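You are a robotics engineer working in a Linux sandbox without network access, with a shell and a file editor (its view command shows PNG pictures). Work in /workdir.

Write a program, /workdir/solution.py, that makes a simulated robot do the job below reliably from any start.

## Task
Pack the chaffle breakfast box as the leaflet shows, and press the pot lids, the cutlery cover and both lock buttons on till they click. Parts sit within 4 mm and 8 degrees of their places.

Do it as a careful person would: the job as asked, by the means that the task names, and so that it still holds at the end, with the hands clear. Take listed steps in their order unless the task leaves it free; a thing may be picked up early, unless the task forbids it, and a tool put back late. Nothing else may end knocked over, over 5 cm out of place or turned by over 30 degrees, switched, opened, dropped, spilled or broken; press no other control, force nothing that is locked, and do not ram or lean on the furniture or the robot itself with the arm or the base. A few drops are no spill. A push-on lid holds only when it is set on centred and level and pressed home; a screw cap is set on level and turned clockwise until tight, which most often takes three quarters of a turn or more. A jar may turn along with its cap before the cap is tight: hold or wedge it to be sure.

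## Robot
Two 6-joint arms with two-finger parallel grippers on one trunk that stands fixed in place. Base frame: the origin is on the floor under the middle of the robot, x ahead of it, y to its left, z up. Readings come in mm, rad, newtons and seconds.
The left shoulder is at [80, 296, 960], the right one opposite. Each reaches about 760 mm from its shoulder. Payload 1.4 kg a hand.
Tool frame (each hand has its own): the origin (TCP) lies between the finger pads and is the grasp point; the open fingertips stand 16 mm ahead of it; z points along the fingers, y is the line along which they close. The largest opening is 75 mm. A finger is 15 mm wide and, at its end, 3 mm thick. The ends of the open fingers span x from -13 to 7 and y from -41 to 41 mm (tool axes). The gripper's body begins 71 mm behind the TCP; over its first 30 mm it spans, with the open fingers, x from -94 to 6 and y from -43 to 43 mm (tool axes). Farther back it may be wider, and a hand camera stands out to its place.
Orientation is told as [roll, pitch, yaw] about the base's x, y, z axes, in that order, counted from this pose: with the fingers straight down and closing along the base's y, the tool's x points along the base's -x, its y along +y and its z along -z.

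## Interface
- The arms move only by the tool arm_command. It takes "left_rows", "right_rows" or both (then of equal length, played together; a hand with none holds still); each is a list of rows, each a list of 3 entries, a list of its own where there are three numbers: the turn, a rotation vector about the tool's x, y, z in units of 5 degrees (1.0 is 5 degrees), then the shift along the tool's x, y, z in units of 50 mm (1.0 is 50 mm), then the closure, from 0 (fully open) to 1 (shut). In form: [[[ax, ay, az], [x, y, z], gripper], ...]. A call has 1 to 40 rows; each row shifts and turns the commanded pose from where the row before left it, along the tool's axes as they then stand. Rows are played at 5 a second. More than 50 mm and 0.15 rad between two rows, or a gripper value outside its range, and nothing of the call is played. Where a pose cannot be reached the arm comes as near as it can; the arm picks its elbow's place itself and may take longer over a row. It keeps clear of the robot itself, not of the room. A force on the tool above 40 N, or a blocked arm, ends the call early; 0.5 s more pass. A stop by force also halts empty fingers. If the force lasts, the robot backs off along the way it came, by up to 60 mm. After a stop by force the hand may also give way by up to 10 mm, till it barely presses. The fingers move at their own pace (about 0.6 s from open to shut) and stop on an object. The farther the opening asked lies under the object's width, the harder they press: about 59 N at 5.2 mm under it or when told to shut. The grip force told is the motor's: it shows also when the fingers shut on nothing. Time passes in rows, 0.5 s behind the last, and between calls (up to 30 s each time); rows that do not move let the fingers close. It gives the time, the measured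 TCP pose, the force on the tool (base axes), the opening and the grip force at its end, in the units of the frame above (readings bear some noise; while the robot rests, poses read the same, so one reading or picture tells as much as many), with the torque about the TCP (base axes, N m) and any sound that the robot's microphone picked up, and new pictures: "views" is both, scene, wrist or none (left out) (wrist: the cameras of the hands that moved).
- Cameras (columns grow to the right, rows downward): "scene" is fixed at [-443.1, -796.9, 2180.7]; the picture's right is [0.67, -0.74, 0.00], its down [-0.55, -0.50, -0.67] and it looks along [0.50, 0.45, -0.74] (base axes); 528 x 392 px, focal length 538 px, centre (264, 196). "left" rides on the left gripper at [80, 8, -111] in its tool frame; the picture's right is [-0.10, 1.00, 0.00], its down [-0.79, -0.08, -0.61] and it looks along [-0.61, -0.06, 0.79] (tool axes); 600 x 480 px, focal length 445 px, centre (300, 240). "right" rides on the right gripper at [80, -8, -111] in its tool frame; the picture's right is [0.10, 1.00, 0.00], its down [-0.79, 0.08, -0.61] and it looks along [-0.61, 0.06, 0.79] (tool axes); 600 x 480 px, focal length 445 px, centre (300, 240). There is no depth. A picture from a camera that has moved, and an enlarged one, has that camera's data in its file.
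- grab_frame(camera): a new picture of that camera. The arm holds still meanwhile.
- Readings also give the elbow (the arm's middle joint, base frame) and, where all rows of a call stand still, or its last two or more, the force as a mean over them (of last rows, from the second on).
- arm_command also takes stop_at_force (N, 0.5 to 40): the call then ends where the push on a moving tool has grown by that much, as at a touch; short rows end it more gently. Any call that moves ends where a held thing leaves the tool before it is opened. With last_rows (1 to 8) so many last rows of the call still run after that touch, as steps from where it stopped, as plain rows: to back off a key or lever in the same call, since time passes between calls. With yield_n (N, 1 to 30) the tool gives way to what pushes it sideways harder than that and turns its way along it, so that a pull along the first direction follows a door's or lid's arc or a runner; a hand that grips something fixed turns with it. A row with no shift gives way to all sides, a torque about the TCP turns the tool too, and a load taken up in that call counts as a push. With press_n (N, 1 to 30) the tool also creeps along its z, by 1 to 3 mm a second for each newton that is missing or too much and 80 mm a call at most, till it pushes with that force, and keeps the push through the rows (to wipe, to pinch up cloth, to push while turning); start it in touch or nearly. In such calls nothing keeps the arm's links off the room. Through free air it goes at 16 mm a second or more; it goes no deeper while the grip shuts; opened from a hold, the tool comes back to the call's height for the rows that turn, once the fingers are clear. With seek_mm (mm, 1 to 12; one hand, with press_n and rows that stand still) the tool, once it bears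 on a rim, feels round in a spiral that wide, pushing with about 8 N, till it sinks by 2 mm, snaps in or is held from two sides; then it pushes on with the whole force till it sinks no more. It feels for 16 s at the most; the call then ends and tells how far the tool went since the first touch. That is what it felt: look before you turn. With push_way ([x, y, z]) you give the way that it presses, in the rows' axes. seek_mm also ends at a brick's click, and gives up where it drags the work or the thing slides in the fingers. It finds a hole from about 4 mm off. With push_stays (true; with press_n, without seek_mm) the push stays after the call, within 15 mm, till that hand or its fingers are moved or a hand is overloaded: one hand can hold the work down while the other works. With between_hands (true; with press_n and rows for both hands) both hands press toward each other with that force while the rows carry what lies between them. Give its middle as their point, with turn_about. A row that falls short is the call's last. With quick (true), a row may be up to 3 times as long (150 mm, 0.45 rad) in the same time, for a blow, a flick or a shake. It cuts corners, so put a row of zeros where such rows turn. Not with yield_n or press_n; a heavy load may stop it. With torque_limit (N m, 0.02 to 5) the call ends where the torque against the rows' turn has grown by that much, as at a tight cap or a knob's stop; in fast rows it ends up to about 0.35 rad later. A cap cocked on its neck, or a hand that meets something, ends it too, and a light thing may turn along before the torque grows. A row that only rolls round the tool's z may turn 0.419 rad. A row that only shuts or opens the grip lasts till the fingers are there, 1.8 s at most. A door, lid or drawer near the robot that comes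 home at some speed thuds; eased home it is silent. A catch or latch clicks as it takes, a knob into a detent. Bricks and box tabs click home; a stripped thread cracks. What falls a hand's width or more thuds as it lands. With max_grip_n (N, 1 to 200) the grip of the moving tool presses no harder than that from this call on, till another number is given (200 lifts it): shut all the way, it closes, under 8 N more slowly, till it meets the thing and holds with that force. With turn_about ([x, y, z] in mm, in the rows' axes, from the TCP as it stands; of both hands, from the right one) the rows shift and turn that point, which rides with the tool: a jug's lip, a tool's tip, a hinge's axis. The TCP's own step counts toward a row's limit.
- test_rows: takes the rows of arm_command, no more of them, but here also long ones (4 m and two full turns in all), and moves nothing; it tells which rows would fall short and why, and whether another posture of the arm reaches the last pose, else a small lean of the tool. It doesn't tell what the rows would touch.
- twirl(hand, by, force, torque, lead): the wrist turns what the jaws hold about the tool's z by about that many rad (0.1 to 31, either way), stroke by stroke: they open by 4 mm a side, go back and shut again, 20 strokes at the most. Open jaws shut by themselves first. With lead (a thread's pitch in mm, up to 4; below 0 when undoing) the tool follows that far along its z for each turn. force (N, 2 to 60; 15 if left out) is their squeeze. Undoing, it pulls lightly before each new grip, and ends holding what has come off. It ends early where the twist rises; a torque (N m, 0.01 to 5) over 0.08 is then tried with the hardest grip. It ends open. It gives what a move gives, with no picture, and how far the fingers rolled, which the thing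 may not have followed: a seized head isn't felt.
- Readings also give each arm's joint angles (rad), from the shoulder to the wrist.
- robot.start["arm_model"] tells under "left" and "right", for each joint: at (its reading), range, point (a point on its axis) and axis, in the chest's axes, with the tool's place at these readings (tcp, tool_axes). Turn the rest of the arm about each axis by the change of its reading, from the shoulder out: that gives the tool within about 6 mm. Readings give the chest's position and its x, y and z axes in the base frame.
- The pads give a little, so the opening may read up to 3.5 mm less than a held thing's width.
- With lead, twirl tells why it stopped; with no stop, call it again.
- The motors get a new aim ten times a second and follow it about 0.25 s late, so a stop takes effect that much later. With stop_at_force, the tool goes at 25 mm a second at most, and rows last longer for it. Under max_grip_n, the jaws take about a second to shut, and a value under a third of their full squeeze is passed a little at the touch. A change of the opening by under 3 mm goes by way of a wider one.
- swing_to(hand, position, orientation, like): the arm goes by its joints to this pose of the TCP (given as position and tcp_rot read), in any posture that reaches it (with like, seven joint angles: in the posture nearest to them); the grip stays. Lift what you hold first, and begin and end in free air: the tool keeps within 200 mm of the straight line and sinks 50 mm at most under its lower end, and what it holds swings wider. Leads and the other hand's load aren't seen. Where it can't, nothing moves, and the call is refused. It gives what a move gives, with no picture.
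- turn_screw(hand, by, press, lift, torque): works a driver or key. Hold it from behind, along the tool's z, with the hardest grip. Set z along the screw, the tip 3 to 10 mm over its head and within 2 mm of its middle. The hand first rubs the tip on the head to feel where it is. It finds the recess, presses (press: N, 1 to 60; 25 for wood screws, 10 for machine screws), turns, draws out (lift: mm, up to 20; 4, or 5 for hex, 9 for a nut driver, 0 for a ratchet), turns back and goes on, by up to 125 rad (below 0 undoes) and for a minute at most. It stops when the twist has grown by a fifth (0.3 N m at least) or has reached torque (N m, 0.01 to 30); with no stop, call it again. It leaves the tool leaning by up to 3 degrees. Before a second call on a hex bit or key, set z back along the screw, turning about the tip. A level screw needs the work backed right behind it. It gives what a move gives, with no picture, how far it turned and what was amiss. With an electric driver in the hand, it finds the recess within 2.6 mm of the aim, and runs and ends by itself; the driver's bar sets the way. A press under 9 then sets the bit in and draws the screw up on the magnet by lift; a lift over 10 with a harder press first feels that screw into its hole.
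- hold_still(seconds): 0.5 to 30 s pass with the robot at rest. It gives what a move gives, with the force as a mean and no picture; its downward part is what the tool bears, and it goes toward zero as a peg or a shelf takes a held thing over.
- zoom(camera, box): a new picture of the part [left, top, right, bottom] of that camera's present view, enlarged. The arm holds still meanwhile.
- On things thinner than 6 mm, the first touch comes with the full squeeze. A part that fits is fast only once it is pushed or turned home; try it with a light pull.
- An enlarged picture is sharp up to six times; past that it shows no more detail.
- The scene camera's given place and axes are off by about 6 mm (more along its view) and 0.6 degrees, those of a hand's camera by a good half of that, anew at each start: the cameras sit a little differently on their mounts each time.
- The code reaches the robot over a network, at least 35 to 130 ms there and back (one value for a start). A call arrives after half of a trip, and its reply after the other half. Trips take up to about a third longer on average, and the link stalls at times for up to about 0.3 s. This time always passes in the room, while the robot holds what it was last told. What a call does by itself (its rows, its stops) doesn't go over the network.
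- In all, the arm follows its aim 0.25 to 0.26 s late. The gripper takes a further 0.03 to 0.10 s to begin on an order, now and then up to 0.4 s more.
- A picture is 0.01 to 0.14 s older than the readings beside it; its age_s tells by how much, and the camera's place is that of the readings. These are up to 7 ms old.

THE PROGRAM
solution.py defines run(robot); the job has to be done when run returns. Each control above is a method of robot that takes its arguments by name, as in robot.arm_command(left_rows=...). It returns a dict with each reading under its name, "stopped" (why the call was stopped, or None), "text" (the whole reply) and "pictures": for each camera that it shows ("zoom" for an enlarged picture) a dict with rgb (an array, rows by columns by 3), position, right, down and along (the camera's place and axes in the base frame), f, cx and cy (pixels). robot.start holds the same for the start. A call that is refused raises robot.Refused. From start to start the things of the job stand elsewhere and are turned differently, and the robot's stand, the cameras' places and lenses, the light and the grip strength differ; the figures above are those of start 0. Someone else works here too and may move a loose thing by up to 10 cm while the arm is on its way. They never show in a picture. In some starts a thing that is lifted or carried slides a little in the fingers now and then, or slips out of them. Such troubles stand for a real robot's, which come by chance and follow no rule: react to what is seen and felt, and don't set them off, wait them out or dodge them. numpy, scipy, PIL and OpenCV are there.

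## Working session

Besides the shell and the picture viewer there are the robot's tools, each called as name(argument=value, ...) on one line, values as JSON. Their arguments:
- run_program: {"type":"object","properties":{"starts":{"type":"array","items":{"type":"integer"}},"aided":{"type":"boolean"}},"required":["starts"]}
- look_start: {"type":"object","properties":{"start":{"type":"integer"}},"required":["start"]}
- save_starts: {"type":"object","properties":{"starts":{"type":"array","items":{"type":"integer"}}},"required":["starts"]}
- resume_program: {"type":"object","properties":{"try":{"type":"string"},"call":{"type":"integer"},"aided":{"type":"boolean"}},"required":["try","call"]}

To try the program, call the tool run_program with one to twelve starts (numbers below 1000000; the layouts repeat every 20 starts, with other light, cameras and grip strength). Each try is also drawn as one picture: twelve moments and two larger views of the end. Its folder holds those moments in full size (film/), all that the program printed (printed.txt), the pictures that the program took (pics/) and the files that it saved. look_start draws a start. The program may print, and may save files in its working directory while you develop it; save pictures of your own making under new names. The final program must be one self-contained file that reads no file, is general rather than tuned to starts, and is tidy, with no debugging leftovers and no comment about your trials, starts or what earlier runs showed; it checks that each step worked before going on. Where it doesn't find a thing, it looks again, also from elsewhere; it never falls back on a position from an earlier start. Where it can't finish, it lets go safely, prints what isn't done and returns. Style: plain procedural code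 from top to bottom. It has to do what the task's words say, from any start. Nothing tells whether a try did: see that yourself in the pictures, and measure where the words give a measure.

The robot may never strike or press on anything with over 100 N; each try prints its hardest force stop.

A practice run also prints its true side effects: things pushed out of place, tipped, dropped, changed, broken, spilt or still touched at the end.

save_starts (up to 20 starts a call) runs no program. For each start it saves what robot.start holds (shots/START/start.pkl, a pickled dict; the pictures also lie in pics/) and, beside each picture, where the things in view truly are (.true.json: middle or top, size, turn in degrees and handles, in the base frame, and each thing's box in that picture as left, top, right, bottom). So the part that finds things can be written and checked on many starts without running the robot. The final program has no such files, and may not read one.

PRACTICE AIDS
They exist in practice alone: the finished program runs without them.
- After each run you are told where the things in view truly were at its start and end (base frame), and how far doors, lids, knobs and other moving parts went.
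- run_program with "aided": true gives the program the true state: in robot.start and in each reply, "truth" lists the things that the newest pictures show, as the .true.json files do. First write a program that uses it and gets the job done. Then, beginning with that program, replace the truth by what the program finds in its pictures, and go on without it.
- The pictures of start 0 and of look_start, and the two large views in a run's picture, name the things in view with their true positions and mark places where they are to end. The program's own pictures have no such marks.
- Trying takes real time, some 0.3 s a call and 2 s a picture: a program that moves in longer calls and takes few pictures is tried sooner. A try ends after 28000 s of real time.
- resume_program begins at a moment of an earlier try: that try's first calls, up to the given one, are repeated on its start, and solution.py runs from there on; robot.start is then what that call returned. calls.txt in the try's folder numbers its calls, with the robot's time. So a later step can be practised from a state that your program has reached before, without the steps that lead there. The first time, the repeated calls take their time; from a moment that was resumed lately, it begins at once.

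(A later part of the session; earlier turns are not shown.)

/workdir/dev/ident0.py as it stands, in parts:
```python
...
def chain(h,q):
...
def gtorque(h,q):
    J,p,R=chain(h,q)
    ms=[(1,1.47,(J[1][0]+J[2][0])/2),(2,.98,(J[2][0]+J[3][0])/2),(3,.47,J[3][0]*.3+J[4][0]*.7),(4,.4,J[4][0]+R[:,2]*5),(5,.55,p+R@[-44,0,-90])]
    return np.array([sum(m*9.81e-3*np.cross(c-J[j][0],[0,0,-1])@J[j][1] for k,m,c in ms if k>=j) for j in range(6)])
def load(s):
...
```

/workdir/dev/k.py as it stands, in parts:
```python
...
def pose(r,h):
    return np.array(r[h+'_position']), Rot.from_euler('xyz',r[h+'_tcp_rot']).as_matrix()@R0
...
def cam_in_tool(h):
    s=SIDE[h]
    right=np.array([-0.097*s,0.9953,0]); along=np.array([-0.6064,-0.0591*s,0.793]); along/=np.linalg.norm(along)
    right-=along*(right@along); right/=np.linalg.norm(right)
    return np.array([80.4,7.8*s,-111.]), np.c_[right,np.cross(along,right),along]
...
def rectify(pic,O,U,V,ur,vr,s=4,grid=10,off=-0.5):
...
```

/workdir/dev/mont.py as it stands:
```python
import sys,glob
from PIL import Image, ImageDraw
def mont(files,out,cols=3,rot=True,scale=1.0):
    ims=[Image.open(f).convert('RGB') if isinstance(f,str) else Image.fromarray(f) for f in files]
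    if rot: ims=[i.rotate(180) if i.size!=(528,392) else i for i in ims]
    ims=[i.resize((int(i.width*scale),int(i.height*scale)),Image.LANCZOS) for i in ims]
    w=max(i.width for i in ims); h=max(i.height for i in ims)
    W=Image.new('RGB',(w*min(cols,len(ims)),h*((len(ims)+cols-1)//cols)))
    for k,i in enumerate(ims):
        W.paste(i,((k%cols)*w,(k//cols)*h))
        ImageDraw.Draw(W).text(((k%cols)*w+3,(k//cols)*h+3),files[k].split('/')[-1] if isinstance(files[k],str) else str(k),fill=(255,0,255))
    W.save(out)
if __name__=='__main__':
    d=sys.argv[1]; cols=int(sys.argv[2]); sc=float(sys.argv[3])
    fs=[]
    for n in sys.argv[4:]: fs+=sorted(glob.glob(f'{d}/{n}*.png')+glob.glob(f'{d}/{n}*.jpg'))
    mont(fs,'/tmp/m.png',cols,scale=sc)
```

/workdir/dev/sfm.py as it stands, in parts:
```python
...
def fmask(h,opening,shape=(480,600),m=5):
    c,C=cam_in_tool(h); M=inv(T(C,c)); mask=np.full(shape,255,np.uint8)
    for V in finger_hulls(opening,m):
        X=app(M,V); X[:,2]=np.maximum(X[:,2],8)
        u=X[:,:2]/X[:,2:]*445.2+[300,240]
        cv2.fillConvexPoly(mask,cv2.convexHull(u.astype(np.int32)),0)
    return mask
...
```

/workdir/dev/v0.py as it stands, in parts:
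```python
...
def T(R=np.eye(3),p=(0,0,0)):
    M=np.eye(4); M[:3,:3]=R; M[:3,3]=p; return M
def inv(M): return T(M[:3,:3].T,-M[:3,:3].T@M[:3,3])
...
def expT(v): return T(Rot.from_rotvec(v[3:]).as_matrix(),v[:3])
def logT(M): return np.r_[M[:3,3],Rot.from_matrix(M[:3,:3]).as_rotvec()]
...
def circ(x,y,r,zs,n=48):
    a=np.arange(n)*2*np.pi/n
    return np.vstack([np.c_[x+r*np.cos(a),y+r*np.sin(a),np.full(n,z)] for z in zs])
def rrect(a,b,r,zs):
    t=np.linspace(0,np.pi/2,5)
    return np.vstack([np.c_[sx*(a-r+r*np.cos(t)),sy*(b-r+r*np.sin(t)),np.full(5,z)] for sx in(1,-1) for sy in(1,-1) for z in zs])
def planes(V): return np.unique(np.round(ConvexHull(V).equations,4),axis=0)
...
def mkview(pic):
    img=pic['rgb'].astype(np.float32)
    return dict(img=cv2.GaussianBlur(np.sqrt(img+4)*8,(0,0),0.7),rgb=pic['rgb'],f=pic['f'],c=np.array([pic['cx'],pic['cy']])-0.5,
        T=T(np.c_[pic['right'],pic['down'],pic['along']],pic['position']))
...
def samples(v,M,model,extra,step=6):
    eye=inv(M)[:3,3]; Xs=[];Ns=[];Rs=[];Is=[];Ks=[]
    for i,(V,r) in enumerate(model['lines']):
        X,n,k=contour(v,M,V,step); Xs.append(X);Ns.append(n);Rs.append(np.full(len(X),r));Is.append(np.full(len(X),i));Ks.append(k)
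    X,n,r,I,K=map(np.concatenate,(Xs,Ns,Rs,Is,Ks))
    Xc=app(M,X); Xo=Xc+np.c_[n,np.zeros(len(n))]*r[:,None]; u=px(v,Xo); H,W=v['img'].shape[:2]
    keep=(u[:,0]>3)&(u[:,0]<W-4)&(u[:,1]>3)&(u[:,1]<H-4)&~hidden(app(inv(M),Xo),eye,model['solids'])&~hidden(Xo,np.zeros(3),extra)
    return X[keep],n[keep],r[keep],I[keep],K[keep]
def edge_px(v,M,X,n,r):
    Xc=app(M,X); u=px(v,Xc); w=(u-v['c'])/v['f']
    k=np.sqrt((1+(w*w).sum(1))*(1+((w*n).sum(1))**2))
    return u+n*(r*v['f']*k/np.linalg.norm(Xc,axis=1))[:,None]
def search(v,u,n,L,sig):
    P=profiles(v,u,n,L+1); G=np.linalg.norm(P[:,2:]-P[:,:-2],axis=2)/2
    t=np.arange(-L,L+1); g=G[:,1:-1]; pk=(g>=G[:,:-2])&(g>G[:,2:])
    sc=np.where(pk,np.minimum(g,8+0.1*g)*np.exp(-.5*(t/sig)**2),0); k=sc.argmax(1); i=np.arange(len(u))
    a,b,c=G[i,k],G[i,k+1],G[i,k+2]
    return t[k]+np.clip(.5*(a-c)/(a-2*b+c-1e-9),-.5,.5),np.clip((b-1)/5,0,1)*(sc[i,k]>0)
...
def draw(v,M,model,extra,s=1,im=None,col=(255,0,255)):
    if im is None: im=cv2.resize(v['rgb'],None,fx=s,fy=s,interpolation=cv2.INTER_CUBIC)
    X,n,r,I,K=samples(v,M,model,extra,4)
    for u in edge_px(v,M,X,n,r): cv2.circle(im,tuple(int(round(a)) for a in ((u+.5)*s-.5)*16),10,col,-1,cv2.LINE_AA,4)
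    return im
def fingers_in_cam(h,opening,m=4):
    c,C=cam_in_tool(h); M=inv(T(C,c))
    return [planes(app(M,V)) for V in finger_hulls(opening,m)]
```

```bash
cd /workdir/dev; cat > ident1.py <<'EOF'
from ident0 import *
def adj(M):
    R=M[:3,:3]; p=M[:3,3]; K=np.array([[0,-p[2],p[1]],[p[2],0,-p[0]],[-p[1],p[0],0]])
    return np.block([[R,K@R],[np.zeros((3,3)),R]])
def feats(d,use):
    F={'off':np.ones(6),'tau':d['tau'],'dir':d['dirn'],'gain':d['q']-[0,1,1,1,1.57,0],'stau':np.tanh(d['tau']/.05),'sin':np.sin(d['q']),'cos':np.cos(d['q']),'lag':np.degrees(d['lag'])}
    return np.hstack([np.diag(F[u]) for u in use])
def solve(D,use,sig,W=None,scale=True):
    n=6+6*len(use); x=np.zeros(7+2*n); sg=np.r_[[20]*3,[.1]*3,.02 if scale else 1e-6,np.tile(np.r_[[4]*3,[.01]*3,np.concatenate([np.ones(6)*np.radians(s) for s in sig])],2)]
    P0=np.array([600,0,800.]); w=np.ones(len(D))
    for it in range(8):
        Js=[];es=[]
        for d in D:
            o=7+n*int(d['h']=='right'); y=x[o:o+n]; Fq=feats(d,use); J,p,R=chain(d['h'],d['q']+Fq@y[6:]); c,C=cam_in_tool(d['h'])
            M=T(R,p)@T(C,c)@expT(y[:6]); Tm=d['T'].copy(); Tm[:3,3]=(Tm[:3,3]-P0)*(1+x[6]); Tm=T(p=P0)@expT(x[:6])@Tm
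            e=logT(inv(M)@Tm); A=adj(inv(M)); Jx=np.zeros((6,len(x)))
            Jx[:,:6]=-A@adj(T(p=P0)); Jx[:3,6]=-M[:3,:3].T@(Tm[:3,3]-P0); Jx[:,o:o+6]=np.eye(6)
            Jx[:,o+6:o+n]=A@np.array([np.r_[np.cross(a,b),b] for a,b in J]).T@Fq
            S=np.diag([1,1,1,286,286,286])@adj(T(p=[0,0,-300]))
            Js.append(S@Jx); es.append(S@e)
        Js=np.array(Js); es=np.array(es); ww=1/(1+(es/(1. if it>1 else 100))**2)/.4**2
        Jf=Js.reshape(-1,len(x)); H=Jf.T@(Jf*ww.reshape(-1,1))+np.diag(1/sg**2)
        x+=np.linalg.solve(H,Jf.T@(ww*es).ravel()-x/sg**2)
    return x,es,np.sqrt(np.diag(np.linalg.inv(H)))
if __name__=='__main__':
  for s in (1,3,4,7,8):
    D=load(s)
    for use in ([],['tau'],['dir'],['gain'],['tau','dir'],['tau','dir','gain']):
        x,e,sd=solve(D,['off']+use,[3]+[.5]*len(use))
        print(s,len(D),use,'rms',np.sqrt((e**2).mean(0))/[1,1,1,5,5,5],'mad',np.median(abs(e),0)/[1,1,1,5,5,5],'scale',round(x[6],4))
        if len(use)==3:
            for y in x[7:].reshape(2,-1): print('    ',y[:3],*np.degrees(y[3:6])[None],*np.degrees(y[6:]).reshape(-1,6))
  for y in sd[7:].reshape(2,-1): print(' sd ',y[:3],*np.degrees(y[3:6])[None],*np.degrees(y[6:]).reshape(-1,6))
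  print(np.array([d['tau'] for d in D]).mean(0),np.array([d['tau'] for d in D]).std(0))
EOF
export OMP_NUM_THREADS=1 OPENBLAS_NUM_THREADS=1; time python3 ident1.py
```

```text
1 41 [] rms [0.91 0.55 0.43 0.1  0.12 0.11] mad [0.69 0.35 0.31 0.06 0.06 0.07] scale -0.019
1 41 ['tau'] rms [0.9  0.48 0.4  0.09 0.11 0.1 ] mad [0.68 0.33 0.19 0.05 0.05 0.07] scale -0.0186
1 41 ['dir'] rms [0.5  0.36 0.27 0.09 0.11 0.09] mad [0.24 0.24 0.18 0.06 0.08 0.04] scale -0.0205
1 41 ['gain'] rms [0.86 0.45 0.42 0.09 0.1  0.08] mad [0.53 0.25 0.2  0.05 0.04 0.05] scale -0.0185
1 41 ['tau', 'dir'] rms [0.48 0.31 0.26 0.09 0.08 0.08] mad [0.21 0.2  0.15 0.05 0.07 0.05] scale -0.0202
1 41 ['tau', 'dir', 'gain'] rms [0.42 0.24 0.25 0.09 0.07 0.07] mad [0.23 0.17 0.18 0.05 0.05 0.04] scale -0.018
     [2.15 0.04 5.44] [-0.37 -0.23 -0.25] [ 0.62  0.16  0.74 -1.93  0.05 -0.87] [ 0.    0.06 -0.09  0.41  0.16 -0.  ] [-0.1  -0.02 -0.   -0.02 -0.01 -0.04] [ 0.58 -0.1   0.02  0.06 -0.34  0.  ]
     [-2.19  1.3   2.52] [-0.24 -0.24 -0.07] [0.01 1.06 0.8  0.39 1.63 0.06] [ 0.    0.01 -0.17  0.1   0.29  0.  ] [-0.1  -0.02 -0.03 -0.01  0.   -0.02] [-0.21  0.16  0.06 -0.27 -0.65 -0.1 ]
3 38 [] rms [0.78 0.61 0.64 0.11 0.13 0.11] mad [0.58 0.45 0.38 0.07 0.06 0.06] scale -0.0203
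3 38 ['tau'] rms [0.72 0.59 0.61 0.1  0.11 0.1 ] mad [0.44 0.44 0.39 0.05 0.07 0.06] scale -0.0198
3 38 ['dir'] rms [0.39 0.51 0.47 0.11 0.12 0.07] mad [0.16 0.27 0.27 0.06 0.06 0.05] scale -0.0194
3 38 ['gain'] rms [0.7  0.59 0.57 0.1  0.11 0.1 ] mad [0.41 0.42 0.38 0.05 0.06 0.07] scale -0.0186
3 38 ['tau', 'dir'] rms [0.37 0.51 0.43 0.1  0.11 0.06] mad [0.18 0.22 0.26 0.04 0.06 0.04] scale -0.0191
3 38 ['tau', 'dir', 'gain'] rms [0.34 0.5  0.41 0.09 0.1  0.05] mad [0.15 0.24 0.22 0.04 0.06 0.04] scale -0.0157
     [3.01 2.23 0.18] [-0.3  -0.18 -0.16] [ 2.24  0.17 -0.12 -0.39  2.16 -3.08] [ 0.    0.03 -0.01  0.28  0.06 -0.  ] [-0.11 -0.01  0.01 -0.   -0.01 -0.06] [ 0.3   0.29  0.2  -0.02 -0.17  0.02]
     [1.26 1.48 9.62] [-0.4  -0.04 -0.07] [-0.98  0.87 -1.48  4.45  1.14  1.1 ] [0.   0.01 0.22 0.17 0.38 0.  ] [-0.12 -0.03 -0.01  0.   -0.04 -0.01] [-0.    0.33  0.01 -0.06 -0.81 -0.12]
4 35 [] rms [0.78 0.73 0.59 0.12 0.11 0.13] mad [0.52 0.44 0.41 0.08 0.07 0.12] scale -0.0209
4 35 ['tau'] rms [0.77 0.67 0.55 0.1  0.11 0.12] mad [0.49 0.48 0.33 0.05 0.05 0.09] scale -0.019
4 35 ['dir'] rms [0.6  0.51 0.55 0.1  0.11 0.09] mad [0.22 0.25 0.28 0.08 0.07 0.06] scale -0.0225
4 35 ['gain'] rms [0.77 0.65 0.57 0.1  0.09 0.09] mad [0.45 0.41 0.36 0.07 0.06 0.08] scale -0.0216
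4 35 ['tau', 'dir'] rms [0.6  0.5  0.49 0.09 0.1  0.07] mad [0.23 0.26 0.33 0.06 0.06 0.05] scale -0.0216
4 35 ['tau', 'dir', 'gain'] rms [0.59 0.5  0.48 0.09 0.1  0.06] mad [0.21 0.26 0.37 0.06 0.06 0.04] scale -0.0211
     [-2.99  1.97  3.53] [-0.12  0.04  0.16] [-0.39  2.26 -2.47  3.76  0.28  1.01] [ 0.   -0.05  0.44 -0.42  0.19  0.  ] [-0.12 -0.04 -0.02 -0.   -0.05 -0.01] [-0.39  0.27 -0.05  0.13 -0.46 -0.04]
     [3.66 3.61 4.39] [ 0.07 -0.13 -0.38] [ 0.53  0.64 -0.03  1.78 -0.17 -1.27] [ 0.    0.02 -0.03  0.5   0.28 -0.  ] [-0.15  0.01  0.01 -0.   -0.08 -0.03] [ 0.04  0.22  0.07  0.09 -0.61 -0.06]
7 38 [] rms [0.84 0.66 0.7  0.11 0.18 0.11] mad [0.51 0.31 0.34 0.07 0.1  0.08] scale -0.0225
7 38 ['tau'] rms [0.9  0.57 0.62 0.09 0.16 0.1 ] mad [0.47 0.34 0.31 0.05 0.09 0.08] scale -0.0193
7 38 ['dir'] rms [0.56 0.5  0.63 0.11 0.17 0.08] mad [0.34 0.31 0.32 0.07 0.11 0.06] scale -0.0254
7 38 ['gain'] rms [0.88 0.54 0.62 0.1  0.15 0.1 ] mad [0.49 0.34 0.32 0.06 0.08 0.06] scale -0.0246
7 38 ['tau', 'dir'] rms [0.6  0.45 0.56 0.09 0.16 0.08] mad [0.26 0.27 0.24 0.06 0.08 0.06] scale -0.0227
7 38 ['tau', 'dir', 'gain'] rms [0.56 0.44 0.53 0.08 0.15 0.07] mad [0.24 0.29 0.23 0.06 0.07 0.05] scale -0.0256
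     [-3.92  0.8   1.2 ] [-0.44  0.14  0.17] [ 1.94 -0.4   0.88 -2.71  2.28  3.62] [ 0.    0.06 -0.05  0.59  0.16  0.  ] [-0.07 -0.03 -0.01  0.01 -0.06 -0.05] [-0.26 -0.15 -0.24 -0.27 -0.56  0.01]
     [ 3.67 -4.09  0.51] [-0.5  -0.04 -0.12] [-0.99  0.23 -0.72  0.43  1.14  2.37] [ 0.   -0.03  0.34  0.5   0.18 -0.  ] [-0.15 -0.05 -0.03 -0.   -0.06 -0.05] [ 0.42  0.2  -0.25  0.17 -0.43  0.  ]
8 33 [] rms [0.94 0.57 0.52 0.11 0.13 0.1 ] mad [0.64 0.36 0.43 0.05 0.09 0.06] scale -0.0045
8 33 ['tau'] rms [0.88 0.57 0.53 0.09 0.11 0.1 ] mad [0.62 0.3  0.36 0.05 0.09 0.04] scale -0.0022
8 33 ['dir'] rms [0.59 0.28 0.39 0.11 0.12 0.07] mad [0.27 0.19 0.24 0.07 0.11 0.02] scale -0.0061
8 33 ['gain'] rms [0.9  0.5  0.5  0.09 0.11 0.07] mad [0.58 0.33 0.38 0.06 0.07 0.05] scale -0.0008
8 33 ['tau', 'dir'] rms [0.58 0.29 0.39 0.1  0.11 0.06] mad [0.2  0.22 0.3  0.06 0.1  0.02] scale -0.0052
8 33 ['tau', 'dir', 'gain'] rms [0.56 0.29 0.38 0.09 0.09 0.05] mad [0.27 0.19 0.24 0.06 0.07 0.03] scale 0.0006
     [ 1.39 -0.58  8.23] [-0.28 -0.14 -0.  ] [-1.94  0.59 -0.3   1.45 -0.32 -3.72] [ 0.    0.02  0.02 -0.04  0.16 -0.  ] [-0.15 -0.01  0.03  0.02 -0.04 -0.08] [ 0.29  0.14  0.26 -0.04 -0.51  0.02]
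     [-0.88 -4.47 -7.91] [-0.42  0.08  0.18] [ 2.52  0.38  0.22 -3.28  2.7   1.21] [ 0.    0.03 -0.07  0.11  0.14 -0.  ] [-0.12 -0.02 -0.02 -0.02 -0.06 -0.03] [ 0.14  0.23  0.28  0.08 -0.41 -0.08]
 sd  [1.16 0.7  1.06] [0.05 0.33 0.43] [0.15 0.87 0.78 0.29 0.08 0.55] [0.5  0.07 0.15 0.35 0.47 0.5 ] [0.02 0.01 0.04 0.05 0.04 0.04] [0.2  0.43 0.22 0.24 0.24 0.04]
 sd  [1.26 0.79 1.12] [0.03 0.33 0.42] [0.16 0.84 0.76 0.24 0.09 0.54] [0.5  0.07 0.15 0.27 0.47 0.5 ] [0.01 0.01 0.01 0.02 0.02 0.02] [0.19 0.37 0.2  0.22 0.25 0.03]
[ 0.   10.01  5.09  0.49 -0.    0.  ] [0.   1.47 0.13 0.14 0.07 0.  ]
real	0m21.372s
user	0m19.981s
sys	0m0.446s
```

```bash
cd /workdir/dev; cat > t2.py <<'EOF'
from ident1 import *
from mont import *
BOX={1:(579,3,-91),3:(556,-47,-89),4:(558,10,-90),7:(564,-3,-88),8:(553,3,-87)}
def calibrated(s):
    D=load(s); use=['off','tau','dir','stau']
    x,e,sd=solve(D,use,[3,.3,.2,.2]); n=6+6*len(use)
    log=pickle.load(open(f'/workdir/runs/007_start{s}/log.pkl','rb')); out=[]; last={}
    for h,p,R,r in log:
        if p is None: continue
        q=ik(h,*pose(r,h))
        if r.get('pictures'):
            d=dict(h=h,q=q,dirn=np.sign(q-last[h]),tau=gtorque(h,q),lag=ik(h,p,R)-q)
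            y=x[7:].reshape(2,-1)[int(h=='right')]; J,p,R=chain(h,q+feats(d,use)@y[6:]); c,C=cam_in_tool(h)
            v=mkview(r['pictures'][h]); v['T']=T(R,p)@T(C,c)@expT(y[:6]); v['d']=d; v['h']=h; out.append(v)
        last[h]=q
    print(s,np.median(abs(e),0))
    for y in x[7:].reshape(2,-1): print('    ',y[:3],*np.degrees(y[3:6])[None],*np.degrees(y[6:]).reshape(-1,6))
    return out
def aspic(v,M=np.eye(4)):
    C=inv(M)@v['T']
    return dict(rgb=v['rgb'],position=C[:3,3],right=C[:3,0],down=C[:3,1],along=C[:3,2],f=v['f'],cx=v['c'][0]+.5,cy=v['c'][1]+.5)
if __name__=='__main__':
    V=calibrated(3); x,y,a=BOX[3]; B=T(Rz(np.radians(a)),[x,y,740])
    ims=[]
    for z in (3,14,60):
        A=[];W=[]
        for v in V:
            pic=aspic(v,B)
            from sfm import fmask
            A.append(rectify(pic,[0,0,z],[1,0,0],[0,-1,0],(-150,150),(-100,100),3,0).astype(np.float32))
            pic['rgb']=np.dstack([fmask(v['h'],75)]*3)
            W.append(rectify(pic,[0,0,z],[1,0,0],[0,-1,0],(-150,150),(-100,100),3,0)>250)
        A=np.array(A); W=np.array(W); im=((A*W).sum(0)/np.maximum(W.sum(0),1))
        im=np.clip(im+1.5*(im-cv2.GaussianBlur(im,(0,0),5)),0,255).astype(np.uint8)
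        ims.append(rectify(dict(rgb=im,position=np.array([0,0,-1.]),right=[1,0,0],down=[0,1,0],along=[0,0,1],f=3,cx=450.5,cy=300.5),[0,0,0],[1,0,0],[0,1,0],(-150,150),(-100,100),3))
    mont(ims,'/tmp/m.png',2,rot=False)
EOF
python3 t2.py
```

```text
3 [0.17 0.24 0.24 0.22 0.29 0.22]
     [ 2.97  3.09 -0.27] [-0.3  -0.17 -0.16] [ 2.46  0.41 -0.37 -0.66  2.16 -3.06] [ 0.    0.03  0.05  0.31  0.19 -0.  ] [-0.11 -0.01  0.01 -0.01 -0.   -0.06] [ 0.    0.   -0.   -0.    0.03 -0.  ]
     [ 1.27  1.12 10.67] [-0.41 -0.03 -0.06] [-1.04  0.29 -0.91  4.38  1.07  1.  ] [ 0.    0.05  0.14  0.21  0.06 -0.  ] [-0.11 -0.03 -0.01 -0.01 -0.05 -0.06] [ 0.    0.   -0.    0.02  0.22 -0.  ]
```

View /tmp/m.png

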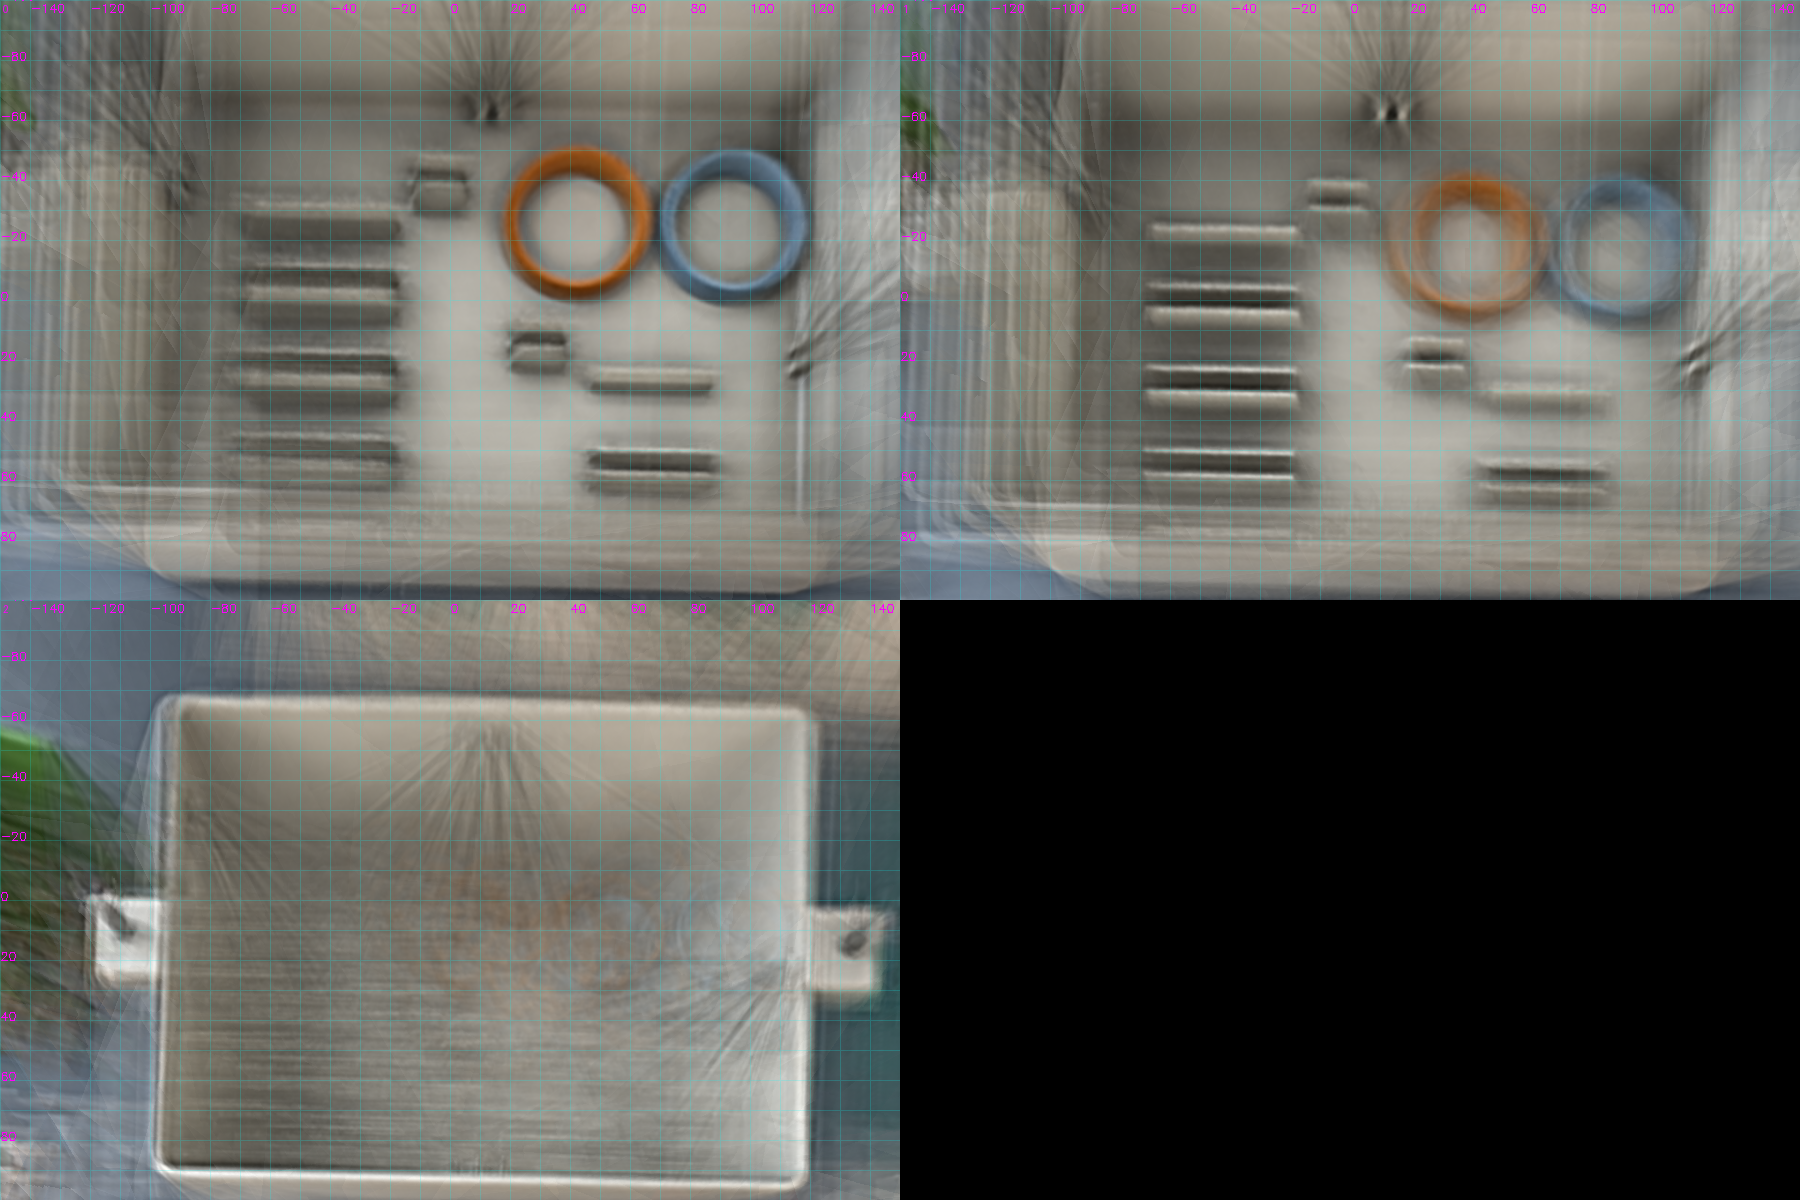

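```bash
cd /workdir/dev; cat > geo.py <<'EOF'
from t2 import *
def geofit(build,g,free,items,Ls,sig=2.,verbose=True,step=5):
    # items: list of [view, M, extra]
    for L in Ls:
        model=build(g); pert=[build({**g,k:g[k]+.01}) for k in free]
        n=len(free); H=np.eye(n)/sig**2; b=np.zeros(n); keep=[]; E=[]
        for it in items:
            v,M,ex=it
            X,nn,r,I,K=samples(v,M,model,ex,step)
            if len(X)<20: keep.append(None); continue
            u=edge_px(v,M,X,nn,r); d,w0=search(v,u,nn,L,L*.7); J=jac(v,M,X,nn)
            off=np.cumsum([0]+[len(V) for V,_ in model['lines']])[I]; i0=off+K[:,0].astype(int); i1=off+K[:,1].astype(int)
            G=np.zeros((len(X),n))
            for k,m in enumerate(pert):
                A=np.vstack([V for V,_ in m['lines']]); r2=np.array([a for _,a in m['lines']])[I]
                G[:,k]=((edge_px(v,M,A[i0]+K[:,2:]*(A[i1]-A[i0]),nn,r2)-u)*nn).sum(1)/.01
            w=w0/(1+(d/(L*.35))**2); Hp=J.T@(J*w[:,None])+np.diag([1e-2]*3+[300]*3); Hi=np.linalg.inv(Hp); W=G.T@(J*w[:,None])
            H+=G.T@(G*w[:,None])-W@Hi@W.T; b+=G.T@(w*d)-W@Hi@(J.T@(w*d)); keep.append((Hi,W,J.T@(w*d))); E.append(abs(d[w0>.5]))
        x=np.linalg.solve(H,b) if n else np.zeros(0)
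        for k,a in zip(free,x): g[k]+=a
        for it,kp in zip(items,keep):
            if kp: it[1]=it[1]@expT(kp[0]@(kp[2]-kp[1].T@x))
    if verbose: print('med',np.median(np.concatenate(E)),{k:round(float(g[k]),2) for k in free})
    return g
def prism_x(x0,x1,yz): return np.array([(x,y,z) for x in (x0,x1) for y,z in yz],float)
def slot(x,l,y,gap,t,h,c):
    return [prism_x(x-l/2,x+l/2,[(y+s*gap/2,3),(y+s*(gap/2+t),3),(y+s*(gap/2+t),h),(y+s*(gap/2+t-.4),h),(y+s*gap/2,h-c)]) for s in(1,-1)]
def box(g):
    a,b,H,w,e=g['a'],g['b'],g['H'],g['w'],g['e']
    lines=[(rrect(a-e,b-e,g['cr']-e,(e,H-e)),e),(rrect(a-w,b-w,max(.5,g['cr']-w),(H-g['ie'],)),0)]
    solids=[cub(-a+2,a-2,s*(b-w+.5),s*(b-.5),.5,H-1) for s in(1,-1)]+[cub(s*(a-w+.5),s*(a-.5),-b+2,b-2,.5,H-1) for s in(1,-1)]+[cub(-a+2,a-2,-b+2,b-2,.5,2.3)]
    for x in (g['x1'],g['x2']):
        lines+=[(circ(x,g['ry'],g['ro'],(g['fl'],g['rh'])),0),(circ(x,g['ry'],g['ri'],(g['rh'],)),0)]
    for s in (1,-1):
        lines+=[(cub(s*(a-8),s*(g['ta']-1),-g['tb']+1,g['tb']-1,g['t0']+1,g['t1']-1),1),(circ(s*g['px'],0,g['pr'],(g['t1'],g['ph']-1.5),16),0)]
        solids+=[cub(s*(a-1),s*(g['ta']-.7),-g['tb']+.7,g['tb']-.7,g['t0']+.7,g['t1']-.7)]
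    if g.get('ribs'):
        R=[]
        for k in range(4): R+=slot(g['cx'],g['cl'],g[f'cy{k}'],g['cg'],g['ct'],g['ch'],g['cc'])
        for k in range(2): R+=slot(g['sx'],g['sl'],g[f'sy{k}'],g['sg'],g['ct'],g['sh'],g['cc'])
        for k in range(2): R+=slot(g[f'dx{k}'],g['dl'],g[f'dy{k}'],g['dg'],g['dt'],g['dh'],g['cc'])
        lines+=[(V,0) for V in R]; solids+=[V.mean(0)+(V-V.mean(0))*[.98,.8,.95] for V in R]
    return dict(lines=lines,solids=[planes(V) for V in solids])
if __name__=='__main__':
    V=calibrated(3); x,y,a=BOX[3]; B=T(Rz(np.radians(a)),[x,y,740])@T(Rz(np.radians(-1)),[9,-13,-3])
    g=dict(a=110,b=83,H=61,w=3,e=1,cr=6,ie=.5,x1=33,x2=84,ry=39,ro=23.5,ri=21.5,rh=11,fl=3,ta=134,tb=14,t0=52,t1=60,px=122,pr=3,ph=77)
    items=[[v,inv(v['T'])@B,fingers_in_cam(v['h'],75,6)] for v in V]
    geofit(box,g,[],items,(10,8,6,6))
    free=[k for k in g if k not in('b','ph','e')]
    for i in range(2): geofit(box,g,free,items,(5,4,3,3,2,2))
    pickle.dump((g,[(it[1]) for it in items]),open('geo3.pkl','wb'))
    mont([draw(*items[i][:2],box(g),items[i][2],1.5) for i in (12,26,42,44)],'/tmp/m.png',2)
EOF
time python3 geo.py
```

```text
3 [0.17 0.24 0.24 0.22 0.29 0.22]
     [ 2.97  3.09 -0.27] [-0.3  -0.17 -0.16] [ 2.46  0.41 -0.37 -0.66  2.16 -3.06] [ 0.    0.03  0.05  0.31  0.19 -0.  ] [-0.11 -0.01  0.01 -0.01 -0.   -0.06] [ 0.    0.   -0.   -0.    0.03 -0.  ]
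     [ 1.27  1.12 10.67] [-0.41 -0.03 -0.06] [-1.04  0.29 -0.91  4.38  1.07  1.  ] [ 0.    0.05  0.14  0.21  0.06 -0.  ] [-0.11 -0.03 -0.01 -0.01 -0.05 -0.06] [ 0.    0.   -0.    0.02  0.22 -0.  ]
med 1.1812208443880081 {}
med 0.261653333902359 {'a': 111.12, 'H': 61.5, 'w': 1.47, 'cr': 5.96, 'ie': -0.79, 'x1': 30.48, 'x2': 82.93, 'ry': 38.79, 'ro': 23.08, 'ri': 23.07, 'rh': 9.65, 'fl': 1.17, 'ta': 134.53, 'tb': 13.83, 't0': 53.88, 't1': 61.32, 'px': 123.74, 'pr': 2.78}
med 0.2533600926399231 {'a': 111.13, 'H': 62.13, 'w': 1.09, 'cr': 5.25, 'ie': -0.52, 'x1': 30.2, 'x2': 82.28, 'ry': 38.74, 'ro': 23.26, 'ri': 23.29, 'rh': 10.36, 'fl': 1.17, 'ta': 134.79, 'tb': 13.85, 't0': 54.16, 't1': 61.65, 'px': 123.95, 'pr': 2.84}
real	0m21.885s
user	0m20.216s
sys	0m0.681s
```

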